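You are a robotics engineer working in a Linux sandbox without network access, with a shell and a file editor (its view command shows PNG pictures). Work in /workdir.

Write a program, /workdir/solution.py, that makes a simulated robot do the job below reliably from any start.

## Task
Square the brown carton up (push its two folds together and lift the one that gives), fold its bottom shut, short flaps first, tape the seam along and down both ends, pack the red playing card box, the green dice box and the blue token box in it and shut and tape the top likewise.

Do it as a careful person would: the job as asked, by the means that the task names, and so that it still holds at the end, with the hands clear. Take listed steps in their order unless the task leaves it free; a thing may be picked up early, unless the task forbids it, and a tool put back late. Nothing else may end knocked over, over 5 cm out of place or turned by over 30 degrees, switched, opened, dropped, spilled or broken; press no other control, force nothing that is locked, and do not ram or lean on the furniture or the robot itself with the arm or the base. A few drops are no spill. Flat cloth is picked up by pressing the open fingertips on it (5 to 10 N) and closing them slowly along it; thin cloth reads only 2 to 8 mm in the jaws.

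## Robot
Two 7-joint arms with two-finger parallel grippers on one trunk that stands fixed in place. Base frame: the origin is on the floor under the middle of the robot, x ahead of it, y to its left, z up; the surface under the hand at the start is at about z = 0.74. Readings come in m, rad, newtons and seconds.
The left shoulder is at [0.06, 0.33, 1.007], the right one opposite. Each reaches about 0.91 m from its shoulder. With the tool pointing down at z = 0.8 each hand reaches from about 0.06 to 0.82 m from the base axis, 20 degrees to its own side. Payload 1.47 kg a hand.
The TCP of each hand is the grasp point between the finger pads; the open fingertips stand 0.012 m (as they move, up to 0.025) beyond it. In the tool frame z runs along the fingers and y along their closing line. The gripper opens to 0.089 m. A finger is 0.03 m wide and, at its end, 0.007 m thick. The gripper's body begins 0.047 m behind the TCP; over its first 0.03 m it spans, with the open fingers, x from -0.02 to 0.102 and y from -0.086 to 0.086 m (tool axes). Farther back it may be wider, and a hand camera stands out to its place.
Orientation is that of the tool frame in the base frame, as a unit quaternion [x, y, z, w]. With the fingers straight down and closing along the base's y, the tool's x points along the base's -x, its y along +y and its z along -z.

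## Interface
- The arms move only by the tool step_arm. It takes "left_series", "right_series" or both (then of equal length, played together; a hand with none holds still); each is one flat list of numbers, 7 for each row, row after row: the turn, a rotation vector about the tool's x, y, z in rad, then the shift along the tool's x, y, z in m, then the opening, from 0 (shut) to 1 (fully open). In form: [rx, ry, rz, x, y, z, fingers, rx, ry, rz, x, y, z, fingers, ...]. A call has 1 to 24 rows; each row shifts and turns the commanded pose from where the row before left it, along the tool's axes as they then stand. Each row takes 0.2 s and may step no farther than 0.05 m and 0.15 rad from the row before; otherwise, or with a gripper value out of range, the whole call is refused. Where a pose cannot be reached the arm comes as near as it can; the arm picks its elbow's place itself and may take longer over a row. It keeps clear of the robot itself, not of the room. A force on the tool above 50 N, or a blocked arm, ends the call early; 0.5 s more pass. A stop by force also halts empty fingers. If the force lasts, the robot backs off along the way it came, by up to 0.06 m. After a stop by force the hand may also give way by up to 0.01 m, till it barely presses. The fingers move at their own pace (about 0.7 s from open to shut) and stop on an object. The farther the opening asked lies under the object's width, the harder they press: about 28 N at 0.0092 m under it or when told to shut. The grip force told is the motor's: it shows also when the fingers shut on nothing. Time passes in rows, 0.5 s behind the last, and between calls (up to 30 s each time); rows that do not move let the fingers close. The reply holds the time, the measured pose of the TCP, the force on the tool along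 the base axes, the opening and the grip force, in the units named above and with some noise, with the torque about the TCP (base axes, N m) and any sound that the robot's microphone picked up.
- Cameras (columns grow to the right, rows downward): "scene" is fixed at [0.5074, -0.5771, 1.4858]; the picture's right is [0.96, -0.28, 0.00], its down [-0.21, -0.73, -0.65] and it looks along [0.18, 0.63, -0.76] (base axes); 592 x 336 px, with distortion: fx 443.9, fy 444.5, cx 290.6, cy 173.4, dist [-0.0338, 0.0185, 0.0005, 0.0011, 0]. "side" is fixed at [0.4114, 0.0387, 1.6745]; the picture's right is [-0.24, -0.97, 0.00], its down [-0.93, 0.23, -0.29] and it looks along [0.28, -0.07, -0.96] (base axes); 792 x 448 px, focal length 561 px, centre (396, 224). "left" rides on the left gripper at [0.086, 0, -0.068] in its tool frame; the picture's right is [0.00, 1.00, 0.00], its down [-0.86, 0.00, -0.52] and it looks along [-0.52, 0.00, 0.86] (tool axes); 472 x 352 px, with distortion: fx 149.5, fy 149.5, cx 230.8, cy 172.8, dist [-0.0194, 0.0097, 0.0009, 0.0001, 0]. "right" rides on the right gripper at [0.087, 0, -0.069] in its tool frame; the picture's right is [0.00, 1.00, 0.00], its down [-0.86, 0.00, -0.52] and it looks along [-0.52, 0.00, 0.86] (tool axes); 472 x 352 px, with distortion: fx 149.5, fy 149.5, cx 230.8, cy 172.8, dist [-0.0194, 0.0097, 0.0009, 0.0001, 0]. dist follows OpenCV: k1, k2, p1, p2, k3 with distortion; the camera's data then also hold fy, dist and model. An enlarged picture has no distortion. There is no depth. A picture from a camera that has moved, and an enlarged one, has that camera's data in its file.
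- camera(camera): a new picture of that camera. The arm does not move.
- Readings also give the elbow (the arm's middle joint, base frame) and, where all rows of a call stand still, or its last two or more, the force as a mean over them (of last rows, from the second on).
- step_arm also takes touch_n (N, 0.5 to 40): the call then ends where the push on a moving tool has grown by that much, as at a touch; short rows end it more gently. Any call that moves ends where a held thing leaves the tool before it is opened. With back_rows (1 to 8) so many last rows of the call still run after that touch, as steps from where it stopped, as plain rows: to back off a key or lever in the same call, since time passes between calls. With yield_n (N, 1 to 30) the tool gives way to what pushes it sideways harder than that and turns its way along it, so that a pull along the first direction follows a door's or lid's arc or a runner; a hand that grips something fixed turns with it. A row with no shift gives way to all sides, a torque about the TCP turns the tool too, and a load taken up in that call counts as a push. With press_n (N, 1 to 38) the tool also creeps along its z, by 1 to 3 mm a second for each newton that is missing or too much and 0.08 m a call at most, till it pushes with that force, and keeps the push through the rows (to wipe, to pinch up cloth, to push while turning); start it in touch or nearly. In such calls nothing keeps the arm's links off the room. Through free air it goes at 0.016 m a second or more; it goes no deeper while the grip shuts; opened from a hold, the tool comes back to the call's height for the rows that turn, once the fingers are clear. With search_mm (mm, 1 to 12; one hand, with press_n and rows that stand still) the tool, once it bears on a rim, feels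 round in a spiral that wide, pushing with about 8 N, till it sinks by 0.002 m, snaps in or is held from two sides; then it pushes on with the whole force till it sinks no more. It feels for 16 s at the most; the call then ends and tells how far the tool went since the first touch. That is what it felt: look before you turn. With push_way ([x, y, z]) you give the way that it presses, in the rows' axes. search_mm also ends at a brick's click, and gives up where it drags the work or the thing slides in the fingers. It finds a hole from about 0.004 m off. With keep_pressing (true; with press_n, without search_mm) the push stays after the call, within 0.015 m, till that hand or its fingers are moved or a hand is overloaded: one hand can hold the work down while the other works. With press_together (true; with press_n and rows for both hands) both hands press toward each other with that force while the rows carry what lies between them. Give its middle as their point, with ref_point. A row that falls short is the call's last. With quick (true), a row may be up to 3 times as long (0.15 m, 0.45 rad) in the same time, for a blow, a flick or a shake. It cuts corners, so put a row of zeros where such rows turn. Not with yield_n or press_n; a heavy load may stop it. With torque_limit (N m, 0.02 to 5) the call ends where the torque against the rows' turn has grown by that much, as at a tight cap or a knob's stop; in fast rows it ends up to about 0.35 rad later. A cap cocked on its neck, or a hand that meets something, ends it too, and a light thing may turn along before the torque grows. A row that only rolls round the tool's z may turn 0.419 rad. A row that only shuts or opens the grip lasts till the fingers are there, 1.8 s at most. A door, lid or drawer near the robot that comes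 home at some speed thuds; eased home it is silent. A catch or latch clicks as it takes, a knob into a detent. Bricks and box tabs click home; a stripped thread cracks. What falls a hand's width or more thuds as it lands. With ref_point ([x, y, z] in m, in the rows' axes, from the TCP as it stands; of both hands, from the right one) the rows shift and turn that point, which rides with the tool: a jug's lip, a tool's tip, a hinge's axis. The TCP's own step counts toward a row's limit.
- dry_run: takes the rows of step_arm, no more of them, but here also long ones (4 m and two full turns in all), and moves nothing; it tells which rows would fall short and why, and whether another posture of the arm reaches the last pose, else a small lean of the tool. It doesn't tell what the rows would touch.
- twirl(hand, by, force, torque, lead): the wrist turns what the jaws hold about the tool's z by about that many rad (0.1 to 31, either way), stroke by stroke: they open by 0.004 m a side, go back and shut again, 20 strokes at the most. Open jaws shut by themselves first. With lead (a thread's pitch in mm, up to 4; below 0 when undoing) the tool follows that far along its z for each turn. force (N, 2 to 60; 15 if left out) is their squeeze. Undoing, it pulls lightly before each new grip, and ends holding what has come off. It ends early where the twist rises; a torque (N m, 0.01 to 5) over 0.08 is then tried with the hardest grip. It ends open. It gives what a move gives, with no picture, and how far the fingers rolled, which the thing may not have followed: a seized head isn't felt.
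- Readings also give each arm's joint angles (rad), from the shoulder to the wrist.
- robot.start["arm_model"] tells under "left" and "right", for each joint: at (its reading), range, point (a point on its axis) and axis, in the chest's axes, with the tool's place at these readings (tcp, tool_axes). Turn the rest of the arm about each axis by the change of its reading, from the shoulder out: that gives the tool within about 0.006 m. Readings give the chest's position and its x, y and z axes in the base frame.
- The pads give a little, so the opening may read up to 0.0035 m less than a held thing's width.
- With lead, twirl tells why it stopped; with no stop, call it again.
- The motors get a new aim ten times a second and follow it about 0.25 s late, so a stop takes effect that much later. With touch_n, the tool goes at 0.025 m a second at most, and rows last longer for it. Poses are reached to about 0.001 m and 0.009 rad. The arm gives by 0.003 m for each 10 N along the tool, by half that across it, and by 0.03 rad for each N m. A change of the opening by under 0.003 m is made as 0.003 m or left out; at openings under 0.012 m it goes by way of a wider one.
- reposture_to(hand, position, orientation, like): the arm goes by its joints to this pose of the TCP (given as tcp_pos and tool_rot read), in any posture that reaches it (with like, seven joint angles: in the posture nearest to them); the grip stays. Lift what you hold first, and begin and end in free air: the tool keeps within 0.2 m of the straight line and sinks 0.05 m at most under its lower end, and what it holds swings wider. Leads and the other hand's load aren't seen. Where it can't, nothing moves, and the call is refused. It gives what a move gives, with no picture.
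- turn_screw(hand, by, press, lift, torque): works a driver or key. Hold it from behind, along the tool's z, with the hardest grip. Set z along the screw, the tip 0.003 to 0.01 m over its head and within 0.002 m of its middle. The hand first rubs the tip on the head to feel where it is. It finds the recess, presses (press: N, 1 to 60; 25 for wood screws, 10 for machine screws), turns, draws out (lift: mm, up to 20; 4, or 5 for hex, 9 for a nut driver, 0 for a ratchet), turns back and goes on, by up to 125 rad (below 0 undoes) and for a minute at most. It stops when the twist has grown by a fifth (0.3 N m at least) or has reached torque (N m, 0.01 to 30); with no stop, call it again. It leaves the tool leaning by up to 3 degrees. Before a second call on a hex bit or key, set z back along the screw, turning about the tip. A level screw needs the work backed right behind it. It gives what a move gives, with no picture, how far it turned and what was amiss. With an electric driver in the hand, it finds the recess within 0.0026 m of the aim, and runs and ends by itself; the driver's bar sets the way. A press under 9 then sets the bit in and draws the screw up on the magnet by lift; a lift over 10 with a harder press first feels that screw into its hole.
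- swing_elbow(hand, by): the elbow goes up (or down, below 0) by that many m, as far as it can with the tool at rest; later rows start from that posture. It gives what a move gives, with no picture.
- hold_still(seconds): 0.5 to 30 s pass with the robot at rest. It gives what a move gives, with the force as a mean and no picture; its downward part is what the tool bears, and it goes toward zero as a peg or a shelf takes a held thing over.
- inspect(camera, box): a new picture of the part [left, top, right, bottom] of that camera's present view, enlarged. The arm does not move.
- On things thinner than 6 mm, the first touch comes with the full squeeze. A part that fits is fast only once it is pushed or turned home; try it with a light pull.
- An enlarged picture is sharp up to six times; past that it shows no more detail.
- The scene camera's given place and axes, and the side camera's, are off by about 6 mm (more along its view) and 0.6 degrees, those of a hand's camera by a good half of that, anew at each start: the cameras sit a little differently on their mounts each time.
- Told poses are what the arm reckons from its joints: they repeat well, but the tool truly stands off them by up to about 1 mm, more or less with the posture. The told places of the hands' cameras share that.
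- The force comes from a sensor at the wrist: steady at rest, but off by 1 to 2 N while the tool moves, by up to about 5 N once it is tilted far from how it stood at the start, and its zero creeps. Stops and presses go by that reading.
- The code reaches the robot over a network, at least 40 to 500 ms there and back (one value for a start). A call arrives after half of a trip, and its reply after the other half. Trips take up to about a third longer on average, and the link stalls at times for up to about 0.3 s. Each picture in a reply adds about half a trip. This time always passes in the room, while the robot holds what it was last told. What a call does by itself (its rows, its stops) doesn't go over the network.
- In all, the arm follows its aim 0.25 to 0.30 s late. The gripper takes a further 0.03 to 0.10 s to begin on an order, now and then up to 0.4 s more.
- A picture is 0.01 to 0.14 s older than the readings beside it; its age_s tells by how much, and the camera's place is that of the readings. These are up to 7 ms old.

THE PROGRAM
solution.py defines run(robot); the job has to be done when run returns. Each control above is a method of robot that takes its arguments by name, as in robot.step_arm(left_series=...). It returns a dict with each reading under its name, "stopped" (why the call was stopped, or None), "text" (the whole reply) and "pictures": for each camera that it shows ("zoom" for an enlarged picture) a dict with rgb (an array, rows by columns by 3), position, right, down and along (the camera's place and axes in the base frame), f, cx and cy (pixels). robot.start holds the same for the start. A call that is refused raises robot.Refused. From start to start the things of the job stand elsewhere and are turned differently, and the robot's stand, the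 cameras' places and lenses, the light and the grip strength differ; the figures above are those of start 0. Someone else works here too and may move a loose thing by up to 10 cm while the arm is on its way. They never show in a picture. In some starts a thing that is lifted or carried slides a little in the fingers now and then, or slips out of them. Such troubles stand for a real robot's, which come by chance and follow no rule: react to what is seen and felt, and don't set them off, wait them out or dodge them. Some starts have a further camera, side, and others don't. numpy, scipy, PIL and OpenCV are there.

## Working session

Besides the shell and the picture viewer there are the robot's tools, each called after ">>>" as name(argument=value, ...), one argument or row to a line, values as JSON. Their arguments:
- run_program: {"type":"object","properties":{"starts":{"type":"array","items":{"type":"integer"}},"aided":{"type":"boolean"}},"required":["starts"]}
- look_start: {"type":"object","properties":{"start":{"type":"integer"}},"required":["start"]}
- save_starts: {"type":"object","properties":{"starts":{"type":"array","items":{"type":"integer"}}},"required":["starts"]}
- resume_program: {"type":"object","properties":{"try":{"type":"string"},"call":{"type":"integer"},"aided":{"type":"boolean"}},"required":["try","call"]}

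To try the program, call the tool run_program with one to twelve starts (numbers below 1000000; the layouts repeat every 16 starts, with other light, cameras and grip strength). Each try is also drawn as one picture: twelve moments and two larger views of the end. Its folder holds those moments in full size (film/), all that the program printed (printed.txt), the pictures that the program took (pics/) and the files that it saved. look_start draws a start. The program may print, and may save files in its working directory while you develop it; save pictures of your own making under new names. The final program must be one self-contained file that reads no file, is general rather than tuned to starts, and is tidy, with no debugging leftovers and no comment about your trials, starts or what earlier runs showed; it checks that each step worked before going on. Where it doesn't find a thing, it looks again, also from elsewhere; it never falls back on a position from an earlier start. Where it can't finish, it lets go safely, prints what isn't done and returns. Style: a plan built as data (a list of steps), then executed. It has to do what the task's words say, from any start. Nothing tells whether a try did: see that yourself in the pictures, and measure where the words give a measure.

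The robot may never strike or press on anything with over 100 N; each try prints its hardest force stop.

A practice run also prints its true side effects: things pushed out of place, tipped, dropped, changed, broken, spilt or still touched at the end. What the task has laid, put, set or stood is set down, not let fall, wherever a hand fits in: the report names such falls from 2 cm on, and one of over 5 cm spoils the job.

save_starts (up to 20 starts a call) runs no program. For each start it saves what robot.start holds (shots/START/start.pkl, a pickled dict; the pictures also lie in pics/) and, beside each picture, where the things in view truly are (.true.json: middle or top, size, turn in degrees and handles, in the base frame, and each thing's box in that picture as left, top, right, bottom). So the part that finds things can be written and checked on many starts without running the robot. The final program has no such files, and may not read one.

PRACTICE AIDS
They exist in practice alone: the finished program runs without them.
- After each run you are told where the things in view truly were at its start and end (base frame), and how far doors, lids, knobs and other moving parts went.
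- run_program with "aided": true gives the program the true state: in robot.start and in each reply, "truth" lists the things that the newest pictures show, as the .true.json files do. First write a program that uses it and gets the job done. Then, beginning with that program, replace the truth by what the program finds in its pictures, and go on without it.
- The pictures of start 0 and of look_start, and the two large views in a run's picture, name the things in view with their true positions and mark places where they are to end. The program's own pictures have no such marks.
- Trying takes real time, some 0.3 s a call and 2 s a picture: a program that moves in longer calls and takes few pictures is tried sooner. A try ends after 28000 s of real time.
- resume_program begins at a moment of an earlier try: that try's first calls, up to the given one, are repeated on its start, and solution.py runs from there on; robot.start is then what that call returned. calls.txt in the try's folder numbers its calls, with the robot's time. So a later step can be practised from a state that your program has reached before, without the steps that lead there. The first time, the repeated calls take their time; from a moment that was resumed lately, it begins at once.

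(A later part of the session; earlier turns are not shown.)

```bash
cd /workdir; cat src/z_plan.py src/g_bench.py
```

```text
# ---------------------------------------------------------------------------- the plan

def take_hands_clear(bench):
    bench.rig.rise(FREE_AIR)


class Step(NamedTuple):
    title: str
    action: object
    arguments: tuple = ()


PLAN = [
    Step("find the carton", find_carton),
    Step("find the tape gun, the boxes and the free room", find_the_rest),
    Step("clear a place to work", clear_work_place),
    Step("slide the carton clear", make_room),
    Step("square the carton", square),
    Step("stand it bottom up", roll, ("on flaps",)),
    Step("fold the bottom's short flaps", fold_short_flaps),
    Step("fold the bottom's long flaps", fold_long_flaps),
    Step("take the tape gun", take_gun),
    Step("tape the bottom", tape),
    Step("put the gun back", return_gun),
    Step("look the bottom over", look_over),
    Step("lay the carton on its side", roll, ("lying",)),
    Step("stand it upright", roll, ("upright",)),
    Step("spread the top's long flaps", spread_flaps),
    Step("pack the red playing card box", pack, ("red",)),
    Step("pack the green dice box", pack, ("green",)),
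    Step("pack the blue token box", pack, ("blue",)),
    Step("fold the top's short flaps", fold_short_flaps),
    Step("fold the top's long flaps", fold_long_flaps),
    Step("take the tape gun again", take_gun),
    Step("tape the top", tape),
    Step("put the gun back for good", return_gun),
    Step("look the top over", look_over),
    Step("take the hands clear", take_hands_clear),
]
ATTEMPTS = 5


def let_go(bench):
    """Takes the hands off the work: the tape gun first, while the left hand still steadies the carton."""
    rig = bench.rig
    for hands in (["right"], ["left"]) if rig.holding["right"] == "gun" else (HANDS,):
        with suppress(*rig.troubles):
            rig.back_off(hands)


def empty_hands(bench):
    for name in filter(None, list(bench.rig.holding.values())):
        if name == "gun":
            return_gun(bench)
        else:
            return_box(bench, name)


def restore(bench):
    """Brings the standing carton back to the work place if it has got far from it."""
    if bench.stance != "lying":
        goal = work_place(bench)
        if bench.carton.distance(goal) > 0.04 or abs(bench.carton.yaw - goal.yaw) > 12:
            empty_hands(bench)
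            roll(bench, bench.stance)


def perform(bench, step):
    """Tries a step a few times, each time from what is then to be seen. True if it worked."""
    for bench.attempt in range(ATTEMPTS):
        try:
            if bench.attempt % 2:
                restore(bench)
            step.action(bench, *step.arguments)
            return True
        except bench.rig.troubles as trouble:
            print(f"{step.title}: {trouble}")
            let_go(bench)
    return False


def run(robot):
    bench = Bench(Rig(robot))
    for index, step in enumerate(PLAN):
        if not perform(bench, step):
            perform(bench, Step("put down what the hands hold", empty_hands))
            print("Not done: " + "; ".join(step.title for step in PLAN[index:]))
            return
    print("The carton is packed and taped.")


# ---------------------------------------------------------------------------- what is known of the table

WALLS, NEAR, RIGHT, FAR, LEFT = range(5)  # the carton's angles: between its walls, and the folds of its upper flaps


class Bench:
    """Where the things are and what state the carton is in, kept up to date by looking."""

    def __init__(self, rig):
        self.rig = rig
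        self.places = {}
        self.front = None        # the table's front edge, heading into the table
        self.leftmost = None     # how far to the left along that edge the table is known to go
        self.stance = "lying"
        self.angles = np.array([2.0, 0, 0, 0, 0])
        self.lower = 0           # the fold of the lower flaps
        self.doubts = []         # other states that the carton may be in
        self.packed = {}         # the boxes in the carton, and how high they lie
        self.grasp = None        # of the box that was picked up last
        self.attempt = 0         # how often the present step has been tried before
        rig.obstacles = partial(self.blocks, "carton", "leaflet")

    @property
    def carton(self):
        return self.places["carton"]

    @property
    def state(self):
        return self.carton, self.stance, self.angles.copy(), self.lower

    @state.setter
    def state(self, state):
        self.places["carton"], self.stance, self.angles[:], self.lower = state

    @property
    def taped(self):
        """Only tape holds the upper long flaps flat."""
        return self.angles[NEAR] == self.angles[FAR] == 90

    @property
    def top(self):
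        """The height of the carton's highest point."""
        return edge_points(self.blocks("carton"), 0.03)[:, 2].max() - TABLE

    def shape(self, name):
        if name == "carton":
            return carton_blocks(self.stance, self.angles[0], self.angles[1:], self.lower)
        return {"gun": gun_blocks, "leaflet": leaflet_blocks}.get(name, lambda: box_blocks(name, self.packed.get(name, 0.0)))()

    def blocks(self, *names):
        return [block for name in names if name in self.places for block in stood(self.shape(name), self.places[name])]

    def others(self, *names):
        return self.blocks(*(name for name in self.places if name not in names and name not in self.packed))

    def overviews(self):
        """Pictures of the whole table from high up, each time with two more from elsewhere."""
        views = []
        self.rig.rise(0.35)
        for x, left, right in ((0.47, 0.04, -0.55), (0.56, 0.14, -0.38), (0.40, -0.06, -0.66)):
            ways = {hand: [Pose(np.array([x, y, TABLE + 0.37]), tool_axes(-Z, -SIDE[hand] * Y), 1.0)]
                    for hand, y in zip(HANDS, (left, right)) if not self.rig.holding[hand]}
            self.rig.approach(**ways)
            views += [self.rig.picture(hand) for hand in ways]
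            yield views

    def sight(self, name, hand, reaches=(0.025, 0.15)):
        """Looks for the gun or a box near its known place, from where the hand is. True if it is there."""
        look = LOOKS[name]._replace(height=LOOKS[name].height + self.packed.get(name, 0.0))
        outline = Outline(lambda: self.shape(name), spacing=0.005)
        for reach in reaches:
            views = [self.rig.picture(hand, edge_points(self.blocks(name), 0.02), reach + 0.02).without_print(self.places[name].at())]
            views[0].in_the_way += self.blocks("carton")[:8]
            place, contrast = spot(views, look, self.places[name], reach, self.blocks(*{"gun", "red"} - {name, *self.packed}))
            fit = outline.refine(views, outline.search(views, place, 0.012, 12 if name == "gun" else 90, 0.003, 4))
            if contrast > 0.17 and fit.support > 0.5:
                self.places[name] = fit.place
                return True
        return False

    def in_hand(self, hand, grasped):
        """How the thing in a hand hangs, as a pose in the tool's axes; `grasped` is the hand at the thing lying at the origin."""
        name, pose = self.rig.holding[hand], self.rig.measured(hand)
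        rot = grasped.rot @ pose.rot.T
        points = (edge_points(stood(self.shape(name), Place(0, 0, 0)), 0.02) - grasped.pos) @ rot + pose.pos
        views = [self.rig.picture(hand, points, 0.02).without_print(pose.pos).placed(rot, grasped.pos - rot @ pose.pos)]

        def hanging(droop, sunk):
            pivot, spin = grasped.pos - TABLE * Z, turn_matrix(np.radians(droop) * grasped.rot[:, 1])
            return spin, pivot - spin @ pivot - 0.001 * sunk * Z

        outline = Outline(lambda *slip: [block.placed(*hanging(*slip)) for block in self.shape(name)], (0, 0), 0.004)
        shapes = list(itertools.product(range(-12, 13, 4), range(-3, 10, 3)))
        fit = outline.refine(views, outline.search(views, Place(0, 0, 0), 0.015, 0, 0.003, shapes=shapes))
        if fit.support < 0.4:
            raise Failure(f"the {TITLES[name]} is not in the hand as it should be")
        spin, shift = hanging(*fit.angles)
        return Pose((fit.place.world(shift) - grasped.pos) @ grasped.rot, grasped.rot.T @ fit.place.axes @ spin, pose.grip)

    def seek(self, names):
        """Looks all over the table for the gun or for boxes."""
        missing = list(names)
        for views in self.overviews():
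            for name in list(missing):
                self.places[name] = spot(views, LOOKS[name], Place(0.55, -0.25, 0), 0.65, self.blocks(*{"gun"} - {name}))[0]
                free = [hand for hand in HANDS if not self.rig.holding[hand]]
                if self.sight(name, min(free, key=lambda hand: abs(self.rig.aim[hand].pos[1] - self.places[name].y)), (0.025,)):
                    missing.remove(name)
            if not missing:
                return views
        raise Failure("not found: " + ", ".join(TITLES[name] for name in missing))

    def fit_carton(self, views, reach, turn, choices):
        """Matches the carton with pictures. The angles that have choices are measured, the others kept."""
        def build(*free):
            angles = self.angles.copy()
            angles[list(choices)] = free
            return carton_blocks(self.stance, angles[0], angles[1:], self.lower) + (tape_blocks(self.stance) if self.taped else [])

        coarse, fine = (Outline(build, self.angles[list(choices)], spacing) for spacing in (0.014, 0.008))
        place = self.carton if reach < 0.03 else coarse.search(views, self.carton, reach, turn, 0.008, 5)
        shapes = [(angle, *coarse.angles[1:]) for angle in choices.get(WALLS, ())]
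        place = coarse.search(views, place, 0.02 + 0.001 * len(shapes), 12, shapes=shapes)
        if choices:
            coarse.angles = coarse.bend(views, place, dict(enumerate(choices.values())))
            place = coarse.search(views, place, 0.008, 3, 0.002, 1.5)
            coarse.angles = coarse.bend(views, place, dict(enumerate(choices.values())))
        return fine.refine(views, place, coarse.angles)

    def sight_carton(self, hands=HANDS, choices=None, reaches=((0.02, 12), (0.13, 40))):
        """Looks for the carton near its known place, from where the hands are. True if it is there."""
        choices = choices or {}
        for reach, turn in reaches:
            views = [self.rig.picture(hand, edge_points(self.blocks("carton"), 0.03), reach) for hand in hands]
            fits = []
            for self.state in (*self.doubts, self.state):
                fits.append((self.fit_carton(views, reach, turn, choices), self.state))
            fit, state = max(fits, key=lambda each: each[0].support)
            if fit.support > 0.45:
                self.state, self.doubts = (fit.place, *state[1:]), []
                self.angles[list(choices)] = fit.angles
                return True
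        return False

    def stand_by(self, hands=HANDS, rise=0.0):
        """Takes hands to their places above the carton's ends."""
        height = max(self.top, 0.12) + 0.08 + rise
        poses = beside(self.carton._replace(yaw=np.clip(self.carton.yaw, -115, -70)), height)
        self.rig.rise(height - 0.03, hands)
        self.rig.approach(**{hand: [self.rig.arms[hand].within_reach(poses[hand])] for hand in hands})

    def view_carton(self, hands=HANDS, choices=None):
        """Measures the carton from above its ends, if need be from higher up and farther around."""
        for rise, reaches in ((0.0, ((0.02, 12), (0.13, 40))), (0.12, ((0.02, 12), (0.2, 60)))):
            self.stand_by(hands, rise)
            if self.sight_carton(hands, choices, reaches):
                return self.carton
        raise Failure("the carton is not to be seen as it should stand")

    def confirm(self, name, hands=HANDS):
        """A last look before touching a thing."""
        before = self.places[name]
        seen = self.sight_carton(hands) if name == "carton" else self.sight(name, hands[0])
        after = self.places[name]
        if not seen or before.distance(after) > 0.008 or abs(wrap(after.yaw - before.yaw, 90)) > 6:
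            raise Failure(f"the {TITLES[name]} is not where it was")
        self.places[name] = before
```

```bash
cd /workdir; cat src/e_rig.py src/k_tape.py
```

```text
# ---------------------------------------------------------------------------- the robot

class Rig:
    """The robot: it takes its hands along paths of poses, and pictures with their cameras."""

    def __init__(self, robot):
        self.robot = robot
        self.troubles = (Failure, robot.Refused, ValueError)
        self.reading = dict(robot.start)
        self.arms = {hand: Arm(hand, robot.start["arm_model"][hand], np.array(robot.start["chest position"])) for hand in HANDS}
        self.aim = {hand: self.measured(hand, 1.0) for hand in HANDS}
        self.lens = {hand: View.of(robot.start["pictures"][hand]).placed(pose.rot.T, -pose.pos @ pose.rot)
                     for hand, pose in self.aim.items()}
        self.mount_error = {hand: np.zeros(6) for hand in HANDS}
        self.zero = {hand: np.zeros(3) for hand in HANDS}
        self.holding = dict.fromkeys(HANDS)
        self.sounds = []
        self.obstacles = list  # gives the blocks that the arms keep away from

    def call(self, name, **arguments):
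        reply = getattr(self.robot, name)(**arguments)
        self.reading.update(reply)
        for line in re.findall(r"heard: (.*)", reply["text"]):
            self.sounds += re.findall(r"\w+", line)
        return reply

    def measured(self, hand, grip=None):
        rot = Rotation.from_quat(self.reading[hand + "_tool_rot"]).as_matrix()
        return Pose(np.array(self.reading[hand + "_tcp_pos"]), rot, self.aim[hand].grip if grip is None else grip)

    def force(self, hand):
        return self.reading[hand + "_wrist_force"] - self.zero[hand]

    def tare(self, *hands):
        self.zero.update({hand: np.array(self.reading[hand + "_wrist_force"]) for hand in hands})

    def width(self, hand):
        return self.reading[hand + "_gripper_width"]

    def joints(self, hand):
        return np.array(self.reading[hand + "_joint angles"])

    def move(self, step=0.04, turn=0.13, rest=0, touch=None, **ways):
        """Takes hands through their poses, in time with each other. True where a touch ended the move."""
        ways = {hand: way if isinstance(way, list) else [way] for hand, way in ways.items()}
        return self.play({hand: path + path[-1:] * rest for hand, path in subdivided(self.aim, ways, step, turn).items()}, touch)

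    def play(self, paths, touch):
        arguments = {"touch_n": touch} if touch else {}
        while any(paths.values()):
            for hand, path in paths.items():
                rows = []
                for pose in path[:24]:
                    last, self.aim[hand] = self.aim[hand], pose
                    rows += [*turn_vector(last.rot.T @ pose.rot), *(pose.pos - last.pos) @ last.rot, pose.grip]
                arguments[hand + "_series"] = [float(number) for number in rows]
            reply = self.call("step_arm", **arguments)
            stop = reply["stopped"]
            if stop or "out of reach" in reply["text"]:
                self.aim.update({hand: self.measured(hand) for hand in paths})
                if not stop:
                    raise Failure("a hand cannot reach its place")
                if "held thing left" not in stop:
                    if touch and "as much as was asked" in stop:
                        return True
                    raise Failure("the arm was stopped: " + stop)
                self.check_holds()
                row = re.search(r"row (\d+)", stop)
                done = int(row.group(1)) if row else 24
                return self.move(step=0.02, touch=touch, **{hand: path[done:] or path[-1:] for hand, path in paths.items()})
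            self.check_holds()
            paths = {hand: path[24:] for hand, path in paths.items()}
        return False

    def check_holds(self):
        for hand, name in self.holding.items():
            if name and self.width(hand) < self.aim[hand].grip * FULL_OPENING + 0.0015:
                self.holding[hand] = None
                raise Failure(f"the {TITLES[name]} is not between the fingers")

    def shift(self, hand, by, **options):
        return self.move(**{hand: self.aim[hand].moved(by)}, **options)

    def bear(self, poses_at, gaps, force, deepest):
        """Narrows a gap for each hand in `poses_at(gap)` until they push with a force. Returns these gaps."""
        outward = {hand: unit(pose.pos - poses_at(0)[hand].pos) for hand, pose in poses_at(0.01).items()}
        gaps, give, last = np.broadcast_to(gaps, len(outward)), 0.00045, None
        for _ in range(10):
            self.move(step=0.004, rest=2, **{hand: poses_at(gap)[hand] for hand, gap in zip(outward, gaps)})
            missing = force - np.array([self.force(hand) @ way for hand, way in outward.items()])
            if abs(missing.mean()) < 1.5:
                return gaps
            if gaps.max() <= deepest and missing.mean() > 0:
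                break
            if last and missing.mean() * last < 0:
                give /= 1 - missing.mean() / last
            gaps, last = np.maximum(gaps - np.clip(missing * give, -0.005, 0.005), deepest), missing.mean()
        raise Failure("the hands do not meet what they should press on")

    def grip(self, **openings):
        self.move(**{hand: self.aim[hand].opened(grip) for hand, grip in openings.items()})

    def seize(self, hand, name, grip):
        self.holding[hand] = name
        self.grip(**{hand: grip})

    def lower(self, hand, pose, opening):
        """Lowers what a hand holds until it bears, which it should do near a pose, and opens the fingers."""
        self.move(step=0.004, touch=3, **{hand: pose.moved(-0.008 * Z)})
        if self.aim[hand].pos[2] > pose.pos[2] + 0.018:
            raise Failure(f"the {TITLES[self.holding[hand]]} meets something on its way down")
        self.holding[hand] = None
        self.grip(**{hand: opening})

    def back_off(self, hands):
        """Takes hands off what they press on and up into free air. They keep only what they are meant to hold."""
        self.settle(*hands)
        poses = {}
        for hand in hands:
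            pose, force = self.aim[hand], np.maximum(self.force(hand), (-np.inf, -np.inf, 0))
            caught = not self.holding[hand] and self.width(hand) > pose.grip * FULL_OPENING + 0.002
            poses[hand] = pose.moved(0.015 * force / max(np.linalg.norm(force), 5)).opened(1.0 if caught else pose.grip)
        self.move(step=0.004, **poses)
        self.rise(FREE_AIR, hands, step=0.015)

    def settle(self, *hands):
        """In free air: takes the measured pose as the start of the next move, which then makes up for any drift."""
        self.aim.update({hand: self.measured(hand) for hand in hands})

    def approach(self, elbow=(-12, 70), **ways):
        """In free air: takes hands to the first poses of their ways, in postures from which the arms follow the rest with ease."""
        for hand, way in ways.items():
            free = FREE_AIR
            if self.holding[hand] == "gun":
                free += GUN_HANG
                self.ease_elbow(hand, way, elbow)
            arm, joints = self.arms[hand], self.joints(hand)
            high = arm.lifted(way[0] if len(ways) == 1 else way[0]._replace(pos=self.aim[hand].pos), free)
            effort = partial(arm.effort, elbow=elbow, obstacles=self.obstacles())
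            direct, anew = (subdivided({hand: start}, {hand: lead + way}, 0.08, 0.25)[hand]
                            for start, lead in ((self.aim[hand], arm.way_round(self.aim[hand], way[0])), (high, [])))
            options = [(effort(joints, direct), ())]
            if options[0][0] > 2:
                options += [(2 + effort(start, anew) + 0.15 * np.sum((start - joints)[:6] ** 2), tuple(start))
                            for swivel in np.linspace(elbow[0], elbow[1] - 10, 5) for start in arm.postures(high, swivel)]
            cost, start = min(options)
            if cost == np.inf:
                raise Failure("a hand cannot reach its place")
            if start:
                self.rise(free, ways)
                self.reposture(hand, high, np.array(start))
        self.move(**{hand: self.arms[hand].way_round(self.aim[hand], way[0]) for hand, way in ways.items()})
        self.settle(*ways)

    def ease_elbow(self, hand, way, elbow):
        """In free air: swings the elbow to where the arm follows a way with most ease, the hand staying where it is."""
        arm, pose = self.arms[hand], self.aim[hand]
        path = subdivided({hand: pose}, {hand: way}, 0.08, 0.25)[hand]
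        swung = [arm.solve(self.joints(hand), pose, swivel) for swivel in range(*elbow, 5)]
        best = min([self.joints(hand)] + [each for each in swung if each is not None and arm.room(each).min() > 0.12],
                   key=lambda each: arm.effort(each, path, elbow, self.obstacles()))
        if np.abs(best - self.joints(hand)).max() > 0.1:
            self.reposture(hand, pose, best)

    def reposture(self, hand, pose, joints):
        """Goes to a pose by the joints, if need be in stages."""
        arm = self.arms[hand]
        start = self.joints(hand)
        for parts in (1, 2, 4):
            try:
                for share in np.arange(1, parts + 1) / parts:
                    like = start + share * (joints - start)
                    pos, rot = (pose.pos, pose.rot) if share == 1 else arm.forward(like)[:2]
                    pos = np.r_[pos[:2], max(pos[2], min(pose.pos[2], self.aim[hand].pos[2]))]
                    stop = self.call("reposture_to", hand=hand, position=pos.tolist(), like=like.tolist(),
                                     orientation=Rotation.from_matrix(rot).as_quat().tolist())["stopped"]
                    self.settle(hand)
                    if stop:
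                        raise Failure("the arm was stopped: " + stop)
                return
            except self.robot.Refused:
                start = self.joints(hand)
        raise Failure("the arm finds no way to its next posture")

    def rise(self, height, hands=HANDS, **options):
        """Takes hands straight up to a height over the table, if they are lower."""
        low = {hand: self.arms[hand].lifted(self.aim[hand], height) for hand in hands if self.aim[hand].pos[2] < TABLE + height - 0.01}
        if low:
            self.move(**low, **options)

    def picture(self, hand, points=None, margin=0.0):
        """A new picture from a hand's camera, enlarged to show the given points with a margin around them."""
        poses = {each: self.measured(each, self.width(each) / FULL_OPENING) for each in HANDS}
        lens = self.lens[hand].placed(poses[hand].rot, poses[hand].pos)
        low, high = np.zeros(2), lens.size
        if points is not None:
            pixels = lens.project(np.concatenate([points + margin * way for way in (X, Y, -X, -Y)]))
            low = np.clip(pixels.min(0) - 4, 0, lens.size - 60)
            high = np.clip(pixels.max(0) + 4, low + 60, lens.size)
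        view = View.of(self.call("inspect", camera=hand, box=[int(edge) for edge in (*low, *high)])["pictures"]["zoom"])
        view.in_the_way = [block for pose in poses.values() for block in hand_blocks(pose)[1:]]
        return corrected(view, poses[hand], self.mount_error[hand])


# ---------------------------------------------------------------------------- steps: taping

ON_END, ON_LID = END + ROLLER_RADIUS, ROLLER_RADIUS
# The roller's way: along, height, the gun's lean, and which way the surface faces (None round a corner).
STRIP_START = [(ON_END, -0.065, 5, 90), (ON_END, -0.036, 5, 90), (ON_END, -0.008, 5, 90), (ON_END, 0.002, 5, None),
               (0.108, 0.012, 5, None), (0.093, ON_LID + 0.003, 5, None), (0.093, ON_LID, 5, 0), (0.07, ON_LID, 5, 0),
               (0.045, ON_LID, 5, 0)]
STRIP_REST = [(0.02, ON_LID, 10, 0), (-0.005, ON_LID, 12, 0), (-0.03, ON_LID, 18, 0), (-0.055, ON_LID, 28, 0),
              (-0.078, ON_LID, 38, 0), (-0.095, ON_LID, 46, 0), (-0.111, 0.009, 49, None), (-ON_END - 0.004, -0.002, 49, None),
              (-ON_END - 0.004, -0.01, 49, None)]
STRIP_END = [(-ON_END, height, 49, -90) for height in (-0.01, -0.03, -0.05, -0.067)]
ROLLER_FORCE = 6.5


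def strip_way(bench):
    return [taping(bench.carton, bench.stance, GUN_HELD, *where) for *where, _ in STRIP_START + STRIP_REST + STRIP_END]


def take_gun(bench):
    rig = bench.rig
    if rig.holding["right"]:
        return
    rig.rise(FREE_AIR, ["right"])
    place = bench.places["gun"]
    ahead = gun_way(place, bench.carton, bench.stance) + ([] if bench.attempt % 2 else strip_way(bench))
    rig.approach(right=[on_gun(place, 0.28), on_gun(place), *ahead])
    rig.move(right=on_gun(place, 0.14))
    if not bench.sight("gun", "right"):
        bench.seek(["gun"])
        raise Failure("the tape gun is not where it was")
    place = bench.places["gun"]
    rig.move(right=on_gun(place, 0.07))
    rig.settle("right")
    bench.confirm("gun", ["right"])
    if rig.move(step=0.01, touch=10, right=on_gun(place)):
        raise Failure("the hand meets something above the handle")
    rig.seize("right", "gun", 0.0)
    if abs(rig.width("right") - 0.022) > 0.004:
        rig.holding["right"] = None
        raise Failure("it is not the handle that is between the fingers")
    rig.shift("right", 0.06 * Z, step=0.006)
    rig.move(right=gun_way(place, bench.carton, bench.stance))


def tape(bench):
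    """With the left hand holding the flaps down, rolls one strip up the right end, along the seam and down the left end."""
    take_gun(bench)
    rig, stance = bench.rig, bench.stance
    ready = gun_way(bench.places["gun"], bench.carton, stance)[-1]
    rig.rise(ready.pos[2] - TABLE, ["right"])
    rig.approach((-5, 65), right=[ready, *strip_way(bench)])
    place = bench.view_carton(["left"])
    held = bench.in_hand("right", GUN_GRASP)
    push = ROLLER_FORCE

    def gun(*where):
        return taping(place, stance, held, *where)

    def left(hold, grip, gap):
        return on_lid(place, stance, *hold, grip, gap)

    def roll_along(way):
        nonlocal push
        for *where, facing in way:
            if facing is None:
                rig.move(step=0.007, right=gun(*where))
                push = ROLLER_FORCE
                continue
            for _ in range(4):
                rig.move(step=0.007, turn=0.06, rest=2, right=gun(*where, facing, push))
                missing = ROLLER_FORCE - rig.force("right") @ (Z * cos(facing) + place.along * sin(facing))
                push += np.clip(0.8 * missing, -5, 5)
                if missing < 2:
                    break
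            else:
                raise Failure("the roller does not bear on the carton")

    rig.approach((25, 85), left=[left(SEAM_HOLD, 0.75, 0.12), left(SEAM_HOLD, 0, 0), left(SIDE_HOLD, 0, 0)])
    bench.confirm("carton", ["left"])
    rig.move(rest=2, left=left(SEAM_HOLD, 0.75, 0.05))
    rig.tare("left")
    rig.move(step=0.005, left=[left(SEAM_HOLD, grip, gap) for grip, gap in ((0.65, 0.02), (0.5, 0), (0.3, -0.003))])
    rig.bear(lambda gap: {"left": left(SEAM_HOLD, 0.2, gap)}, -0.009, 17, -0.02)
    rig.move(rest=2, right=[gun(ON_END + 0.04, 0.0, 5), gun(ON_END + 0.015, -0.062, 5)])
    rig.tare("right")
    rig.sounds.clear()
    roll_along(STRIP_START)
    if "rip" not in rig.sounds:
        raise Failure("the tape has not taken hold")
    bench.doubts, bench.angles[:] = [bench.state], 90
    rig.move(step=0.02, rest=2, left=[left(SEAM_HOLD, 0.3, 0.025), left(SIDE_HOLD, 0.0, 0.025), left(SIDE_HOLD, 0.0, 0.008)])
    rig.tare("left")
    rig.bear(lambda gap: {"left": left(SIDE_HOLD, 0.0, gap)}, -0.009, 21, -0.022)
    roll_along(STRIP_REST)
    rig.tare("right")
    roll_along(STRIP_END)
    for lean in (43, 39, 35, 31):  # till the blade has cut the tape
        if [sound for sound in rig.sounds if sound in ("rip", "snap")][-1:] == ["rip"]:
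            rig.move(step=0.005, turn=0.05, rest=2, right=gun(*STRIP_END[-1][:2], lean, -90, push))
    rig.move(step=0.006, right=gun(-ON_END - 0.02, -0.066, 35))
    rig.move(left=[left(SIDE_HOLD, 0.0, 0.02), left(SIDE_HOLD, 0.0, 0.04).moved(0.03 * place.across)])
    rig.move(step=0.025, right=[gun(-ON_END - 0.02, 0.06, 25), gun(0.0, 0.08, 10), ready])
    bench.view_carton(["left"])
    if not bench.taped:
        raise Failure("the flaps have sprung open")


def return_gun(bench):
    rig, place = bench.rig, bench.places["gun"]
    if rig.holding["right"]:
        way = gun_way(place, bench.carton, bench.stance)
        way = way[np.argmax([np.sum(pose.rot * rig.aim["right"].rot) for pose in way])::-1] + [on_gun(place, 0.08, 0.0)]
        rig.rise(way[0].pos[2] - TABLE, ["right"])
        rig.approach(right=way + [on_gun(place)])
        rig.move(right=way)
        rig.settle("right")
        laid = carrying(bench.in_hand("right", GUN_GRASP), place.at(), place.axes)
        rig.move(step=0.02, right=laid.moved(0.025 * Z))
        rig.lower("right", laid, on_gun(place).grip)
    rig.move(step=0.02, right=on_gun(place, 0.14))
    if not bench.sight("gun", "right"):
        bench.seek(["gun"])
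    rig.rise(FREE_AIR, ["right"])
    rig.approach(right=[beside(bench.carton, FREE_AIR)["right"]])


def seam_is_taped(bench):
    """Compares the colour on the seam with the board's beside it, along the lid and down both ends."""
    run, across = np.meshgrid(np.linspace(-0.135, 0.135, 55), (-0.017, 0.017, -0.031, 0.031))
    height = MIDDLE[bench.stance] + LID - np.maximum(abs(run) - END, 0)
    points = bench.carton.world(np.dstack([np.clip(run, -END, END), across, height])).reshape(-1, 3)
    covered = False
    for hand in HANDS:
        view = bench.rig.picture(hand, points, 0.02)
        tones = view.tones_at(points).reshape(*run.shape, 3) * EDGE_WEIGHTS
        seen = view.shows(points, bench.blocks("carton")).reshape(run.shape).all(0)
        covered |= seen & (np.linalg.norm(tones[:2] - tones[2:], axis=-1).mean(0) > 0.11)
    return bench.taped and all(part.mean() > 0.5 for part in (covered[:5], covered[9:28], covered[28:-9], covered[-5:]))


def look_over(bench):
    """Looks at the seam from both ends, and lays another strip if a part of it is bare."""
    empty_hands(bench)
    bench.view_carton()
    if not seam_is_taped(bench):
        tape(bench)
        return_gun(bench)
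        raise Failure("a part of the seam was bare")
```

```bash
cd /workdir; cut -c1-220 runs/055_start15/log.txt | grep -v '^ *$' | head -70; ls runs/055_start15 | head -60
```

```text
0 ===== 0 find the carton
1 t1 find_carton>overviews>rise L F[0.1 0.  0. ] w88.8/0 e0.4 sw4 q[-0.1  1.4 -2.6] R F[ 0.2  0.1 -0.1] w88.8/0 e0.8 sw39 q[-0.5  1.6 -2.3] 
2 t6 find_carton>overviews>approach L F[0.4 0.  0. ] w88.8/0 e0.2 sw0 q[-0.   1.5  0.3] R F[-0.1  0.4 -0.3] w88.8/0 e1.1 sw23 q[-0.3  1.5 -0.2] 
3 t10 find_carton>overviews>approach L F[-0.1 -0.1  0.1] w88.8/0 e0.5 sw-1 q[0.  1.5 2.2] R F[-0.2 -0.5 -0.2] w88.8/0 e0.4 sw3 q[-0.   1.5  1.1] 
6 t15 find_carton L F[-0.2  0.   0.1] w88.8/0 e0.7 sw-6 q[0.1 1.6 2.1] R F[ 0.  -0.7  0.3] w88.8/0 e1.0 sw-2 q[0.  1.4 2.2] 
9 t18 find_carton L F[-0.2  0.1  0.4] w88.8/0 e0.9 sw-2 q[0.  1.2 1.5] R F[-0.1  0.1  0.2] w88.8/0 e1.0 sw-3 q[0.1 1.  1.4] 
12 t21 find_carton L F[-0.1 -0.1  0.2] w88.8/0 e0.8 sw2 q[-0.   1.6  0.7] R F[-0.2 -0.1  0.2] w88.8/0 e0.9 sw-1 q[0.  1.4 0.7] 
14 MOUNT [-1.9 -0.8  3.4  0.6  4.8 11.9] [ 3.9 -2.1 -1.2 -0.5 -5.6 13.4]
14 ===== 1 find the tape gun, the boxes and the free room
15 t23 find_the_rest>seek>overviews L F[0.  0.4 0.2] w88.8/0 e2.2 sw2 q[-0.   1.6  0.7] R F[-0.1 -0.1  0. ] w88.8/0 e1.5 sw-2 q[0.  1.5 0.7] 
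16 t28 find_the_rest>seek>overviews L F[0.2 0.1 0.2] w88.8/0 e0.9 sw-1 q[0.  1.5 2.2] R F[ 0.1 -0.1 -0.1] w88.8/0 e1.5 sw2 q[-0.   1.5  1.1] 
19 SIGHT gun True [  0.673  -0.404 248.395] err 39.7 31.9 -95.6
20 SIGHT red False [ 0.522 -0.43  70.   ] err -14.0 -556.0 63.0
21 SIGHT green True [  0.484   0.013 136.582] err 0.3 0.5 -1.4
22 SIGHT blue True [ 0.671  0.131 60.81 ] err 3.2 -1.7 -1.2
23 t40 find_the_rest>seek>overviews L F[-0.3  0.1  0.3] w88.8/0 e0.7 sw-3 q[0.  1.6 1.9] R F[-0.1 -0.4  0.5] w88.8/0 e0.9 sw-4 q[0.  1.5 1.4] 
26 SIGHT red True [0.537 0.128 6.526] err 1.0 1.6 -0.5
26 ===== 2 clear a place to work
26 ===== 3 slide the carton clear
27 t51 make_room>view_carton>stand_by L F[ 0.1 -0.2  0.1] w88.8/0 e1.1 sw1 q[0.2 0.9 1. ] R F[-0.1 -0.4 -0.3] w88.8/0 e1.9 sw-15 q[0.5 1.5 1.1] 
29 FIT lying n2 at [  0.671  -0.177 -75.459] sup 0.53 {} ERR 0.1 -0.3 -1.0 z -67.3 | walls 2 flaps [0, 0, 0, 0] 0.4s
30 t54 make_room>approach L F[ 0.2 -0.4  0.5] w0.0/23 e1.0 sw-3 q[0.1 0.8 1.5] R F[-0.1  0.1  0.4] w0.0/22 e1.3 sw-16 q[0.3 0.9 1.4] 
32 FIT lying n2 at [  0.671  -0.177 -75.181] sup 0.55 {} ERR 0.1 -0.2 -0.7 z -67.3 | walls 2 flaps [0, 0, 0, 0] 0.4s
33 t56 make_room L F[ 0.2  0.1 -0.1] w0.0/22 e1.3 sw-3 q[0.1 0.5 1.5] R F[-0.1  0.   0.1] w0.0/22 e1.7 sw-16 q[0.5 0.6 1.3] 
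34 t58 make_room>bear L F[-2.   1.3  4.6] w0.0/23 e2.6 sw-3 q[0.1 0.5 1.5] R F[-0.5 -0.1  2.8] w0.0/23 e2.3 sw-16 q[0.5 0.6 1.3] 
35 t59 make_room>bear L F[-0.4  0.4  4.7] w0.0/23 e3.3 sw-3 q[0.1 0.5 1.5] R F[-2.7 -0.1  6. ] w0.0/22 e3.3 sw-16 q[0.5 0.6 1.3] 
36 t65 make_room L F[1.3 1.  5. ] w0.0/23 e4.9 sw-4 q[0.1 0.5 1.5] R F[1.7 0.7 3.7] w0.0/22 e4.2 sw-13 q[0.4 0.6 1.3] 
37 t70 make_room L F[-1.8 -1.1  5.5] w0.0/23 e3.9 sw-3 q[0.1 0.5 1.5] R F[-2.8 -3.3  8.1] w0.0/22 e3.7 sw-11 q[0.3 0.6 1.3] 
38 t71 make_room L F[-1.8 -1.   4.8] w0.0/23 e3.8 sw-4 q[0.1 0.5 1.5] R F[-2.  -1.2  6.6] w0.0/22 e3.5 sw-11 q[0.3 0.6 1.3] 
39 t73 make_room>view_carton>stand_by L F[-0.3 -0.3 -0.6] w0.0/23 e2.0 sw-4 q[0.1 0.8 1.5] R F[ 0.   0.2 -0.6] w0.0/23 e1.7 sw-4 q[0.1 0.9 1.5] 
40 t74 make_room>view_carton>stand_by L F[0.1 0.  0.3] w88.8/0 e1.1 sw2 q[0.2 1.2 1. ] R F[ 0.2 -0.2  0. ] w88.8/0 e0.9 sw0 q[0.3 0.9 1.7] 
42 FIT lying n2 at [   0.598   -0.174 -111.836] sup 0.56 {} ERR -0.1 0.2 -1.0 z -67.3 | walls 2 flaps [0, 0, 0, 0] 0.4s
43 t77 make_room>approach L F[-0.1 -0.6  0.2] w0.0/23 e0.4 sw-4 q[0.1 0.8 1.5] R F[-0.2  0.   0. ] w0.0/20 e0.8 sw-4 q[0.1 1.  1.5] 
45 FIT lying n2 at [   0.599   -0.174 -111.485] sup 0.58 {} ERR 0.1 0.1 -0.6 z -67.3 | walls 2 flaps [0, 0, 0, 0] 0.4s
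46 t80 make_room L F[-0.1 -0.4  0.6] w0.0/23 e1.3 sw-4 q[0.1 0.5 1.5] R F[ 0.1 -0.1  0. ] w0.0/20 e0.5 sw-12 q[0.4 0.6 1.3] 
47 t82 make_room>bear L F[-0.9  0.   3.5] w0.0/23 e2.8 sw-4 q[0.1 0.5 1.5] R F[-2.1  0.3  5.3] w0.0/22 e2.7 sw-12 q[0.4 0.6 1.3] 
48 t83 make_room>bear L F[-1.8  1.4  5. ] w0.0/23 e3.7 sw-4 q[0.1 0.5 1.5] R F[-1.8  0.5  5.2] w0.0/22 e3.1 sw-12 q[0.4 0.6 1.3] 
49 t85 make_room L F[-0.5  2.6  4.8] w0.0/23 e4.0 sw-4 q[0.1 0.5 1.5] R F[-0.8  2.   5.4] w0.0/22 e3.7 sw-12 q[0.4 0.6 1.3] 
50 t87 make_room>view_carton>stand_by L F[ 0.1  0.2 -0.1] w0.0/23 e0.4 sw-4 q[0.1 0.8 1.5] R F[ 0.1  0.  -0.2] w0.0/20 e0.3 sw-4 q[0.1 1.  1.5] 
51 t88 make_room>view_carton>stand_by L F[-0.2  0.5 -0.2] w88.8/0 e0.3 sw1 q[0.3 1.2 1. ] R F[-0.2  0.1 -0.7] w88.8/0 e0.7 sw0 q[0.3 0.9 1.7] 
53 FIT lying n2 at [   0.592   -0.165 -110.68 ] sup 0.58 {} ERR 0.2 0.3 -0.9 z -67.3 | walls 2 flaps [0, 0, 0, 0] 0.4s
53 ===== 4 square the carton
54 t91 square>approach L F[ 0.   0.5 -0.3] w0.0/23 e0.7 sw-5 q[0.2 1.3 1.6] R F[ 0.1  0.  -0.1] w0.0/21 e0.9 sw-2 q[0.2 0.9 1.7] 
56 FIT lying n2 at [   0.591   -0.166 -110.423] sup 0.51 {} ERR -1.0 -0.3 -0.6 z -67.3 | walls 2 flaps [0, 0, 0, 0] 0.4s
57 t95 square L F[-0.2  0.3 -0.2] w0.0/23 e1.1 sw-5 q[0.2 1.  1.5] R F[-0.1  0.1 -0.3] w0.0/21 e1.3 sw-12 q[0.6 0.6 1.4] 
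58 t97 square>break_folds>bear L F[2.5 6.4 0.6] w0.0/23 e6.8 sw-5 q[0.2 1.  1.6] R F[-2.8 -6.6  1.6] w0.0/22 e3.6 sw-12 q[0.6 0.6 1.4] 
59 t99 square>break_folds>bear L F[ 2.9 10.5  2.1] w0.0/22 e10.6 sw-6 q[0.2 1.  1.6] R F[ -3.7 -10.1   0.2] w0.0/22 e6.9 sw-12 q[0.6 0.6 1.4] 
60 t101 square>break_folds>bear L F[ 5.  15.4  2.6] w0.0/22 e16.3 sw-6 q[0.2 1.  1.6] R F[ -5.9 -15.    0.9] w0.0/22 e10.3 sw-12 q[0.6 0.6 1.5] 
61 t102 square>break_folds>bear L F[ 6.8 20.2  2.8] w0.0/22 e22.0 sw-6 q[0.2 1.  1.6] R F[ -8.2 -20.3   2. ] w0.0/22 e14.8 sw-12 q[0.6 0.6 1.5] 
62 t104 square>break_folds>bear L F[ 9.7 23.6  2.5] w0.0/22 e26.6 sw-6 q[0.2 1.  1.6] R F[ -8.9 -25.1   2.1] w0.0/23 e18.0 sw-12 q[0.6 0.6 1.5] 
63 t105 square>break_folds>bear L F[ 8.9 26.2  3.4] w0.0/22 e28.9 sw-6 q[0.2 1.  1.6] R F[-10.3 -26.5   2.4] w0.0/22 e19.2 sw-12 q[0.6 0.6 1.5] 
64 t106 square>break_folds>bear L F[ 9.7 27.3  3.2] w0.0/22 e30.1 sw-7 q[0.2 1.  1.6] R F[-10.  -26.6   2.3] w0.0/22 e19.9 sw-12 q[0.6 0.6 1.5] 
65 t109 square>break_folds L F[ 3.3  6.4 -0.1] w0.0/22 e6.1 sw-5 q[0.2 1.  1.6] R F[-1.9 -6.1  1.9] w0.0/22 e3.6 sw-9 q[0.4 0.7 1.6] 
66 t115 square L F[ 0.8  2.8 -0.5] w0.0/22 e1.9 sw4 q[0.4 1.  1.3] R F[-1.6 -1.2  5.4] w0.0/23 e4.8 sw-11 q[0.2 1.  2. ] 
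67 t116 square L F[ 0.9  1.9 -0.7] w0.0/22 e0.3 sw5 q[0.5 1.  1.3] R F[-0.1 -1.5  4.4] w0.0/22 e4.5 sw-11 q[0.2 1.  2. ] 
68 t116 square R F[-1.5 -0.5  7.4] w0.0/22 e6.4 sw-11 q[0.2 1.  2. ] 
69 t120 square L F[ 0.2 -0.2  0.3] w0.0/23 e0.6 sw3 q[0.4 1.6 1.3] 
70 t123 square R F[-3.1 -3.6 14.3] w0.0/22 e10.8 sw-18 q[0.4 1.  2.1] 
71 t128 square R F[0.1 0.  0. ] w0.0/22 e1.3 sw-12 q[0.2 1.  2. ] 
72 t130 square R F[0.3 0.1 0. ] w0.0/21 e1.8 sw-11 q[0.2 1.  2. ] 
73 t131 square>view_carton>stand_by R F[0.  0.3 0.5] w0.0/21 e1.9 sw-11 q[0.2 1.1 2. ] 
74 t134 square>view_carton>stand_by L F[-0.1 -0.1  0.2] w88.8/0 e0.7 sw4 q[0.2 1.3 0.9] R F[ 0.  -0.2  0.1] w88.8/0 e0.9 sw-3 q[0.3 1.  1.8] 
76 FIT lying n2 at [   0.614   -0.11  -109.515] sup 0.53 {0: 80} ERR -1.1 -1.5 -0.8 z -0.7 | walls 81 flaps [0, 0, 0, 0] 4.7s
76 ===== 5 stand it bottom up
77 t140 roll>view_carton>stand_by L F[0.  0.  0.2] w88.8/0 e0.4 sw4 q[0.2 1.3 0.9] R F[ 0.3 -0.1  0. ] w88.8/0 e1.5 sw-4 q[0.4 1.  1.8] 
79 FIT lying n2 at [   0.615   -0.11  -109.46 ] sup 0.54 {} ERR -0.9 -1.9 -0.7 z -0.7 | walls 81 flaps [0, 0, 0, 0] 0.4s
80 t145 roll>approach L F[ 0.  -0.3  0.7] w0.0/22 e1.1 sw14 q[0.5 1.5 0.4] R F[ 0.3 -0.1  0. ] w48.7/0 e0.8 sw34 q[ 0.4 -0.2  1.1] 
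81 t147 roll L F[ 0.  -0.1  0.7] w0.0/23 e1.1 sw13 q[0.5 1.3 0.3] R F[ 0.2 -0.3  0.1] w48.7/0 e0.4 sw43 q[ 0.3 -0.4  1. ] 
83 FIT lying n2 at [   0.616   -0.109 -109.449] sup 0.56 {} ERR 0.5 -1.3 -0.7 z -0.7 | walls 81 flaps [0, 0, 0, 0] 0.4s
84 t150 roll L F[-0.2 -0.1  0.7] w0.0/22 e0.3 sw14 q[0.5 1.2 0.2] R F[ 0.  -0.3  0.4] w48.7/0 e0.9 sw52 q[ 0.2 -0.7  1. ] 
calls.txt
film
film.png
log.txt
pics
printed.txt
shot_0014_mount.pkl
shot_0019_gun.pkl
shot_0020_red.pkl
shot_0021_green.pkl
shot_0022_blue.pkl
shot_0026_red.pkl
shot_0029_carton.pkl
shot_0032_carton.pkl
shot_0042_carton.pkl
shot_0045_carton.pkl
shot_0053_carton.pkl
shot_0056_carton.pkl
shot_0076_carton.pkl
shot_0079_carton.pkl
shot_0083_carton.pkl
shot_0096_carton.pkl
shot_0101_carton.pkl
shot_0105_carton.pkl
shot_0117_carton.pkl
shot_0122_carton.pkl
shot_0126_carton.pkl
shot_0138_carton.pkl
shot_0141_carton.pkl
shot_0150_carton.pkl
shot_0153_carton.pkl
shot_0161_carton.pkl
solution.py
```

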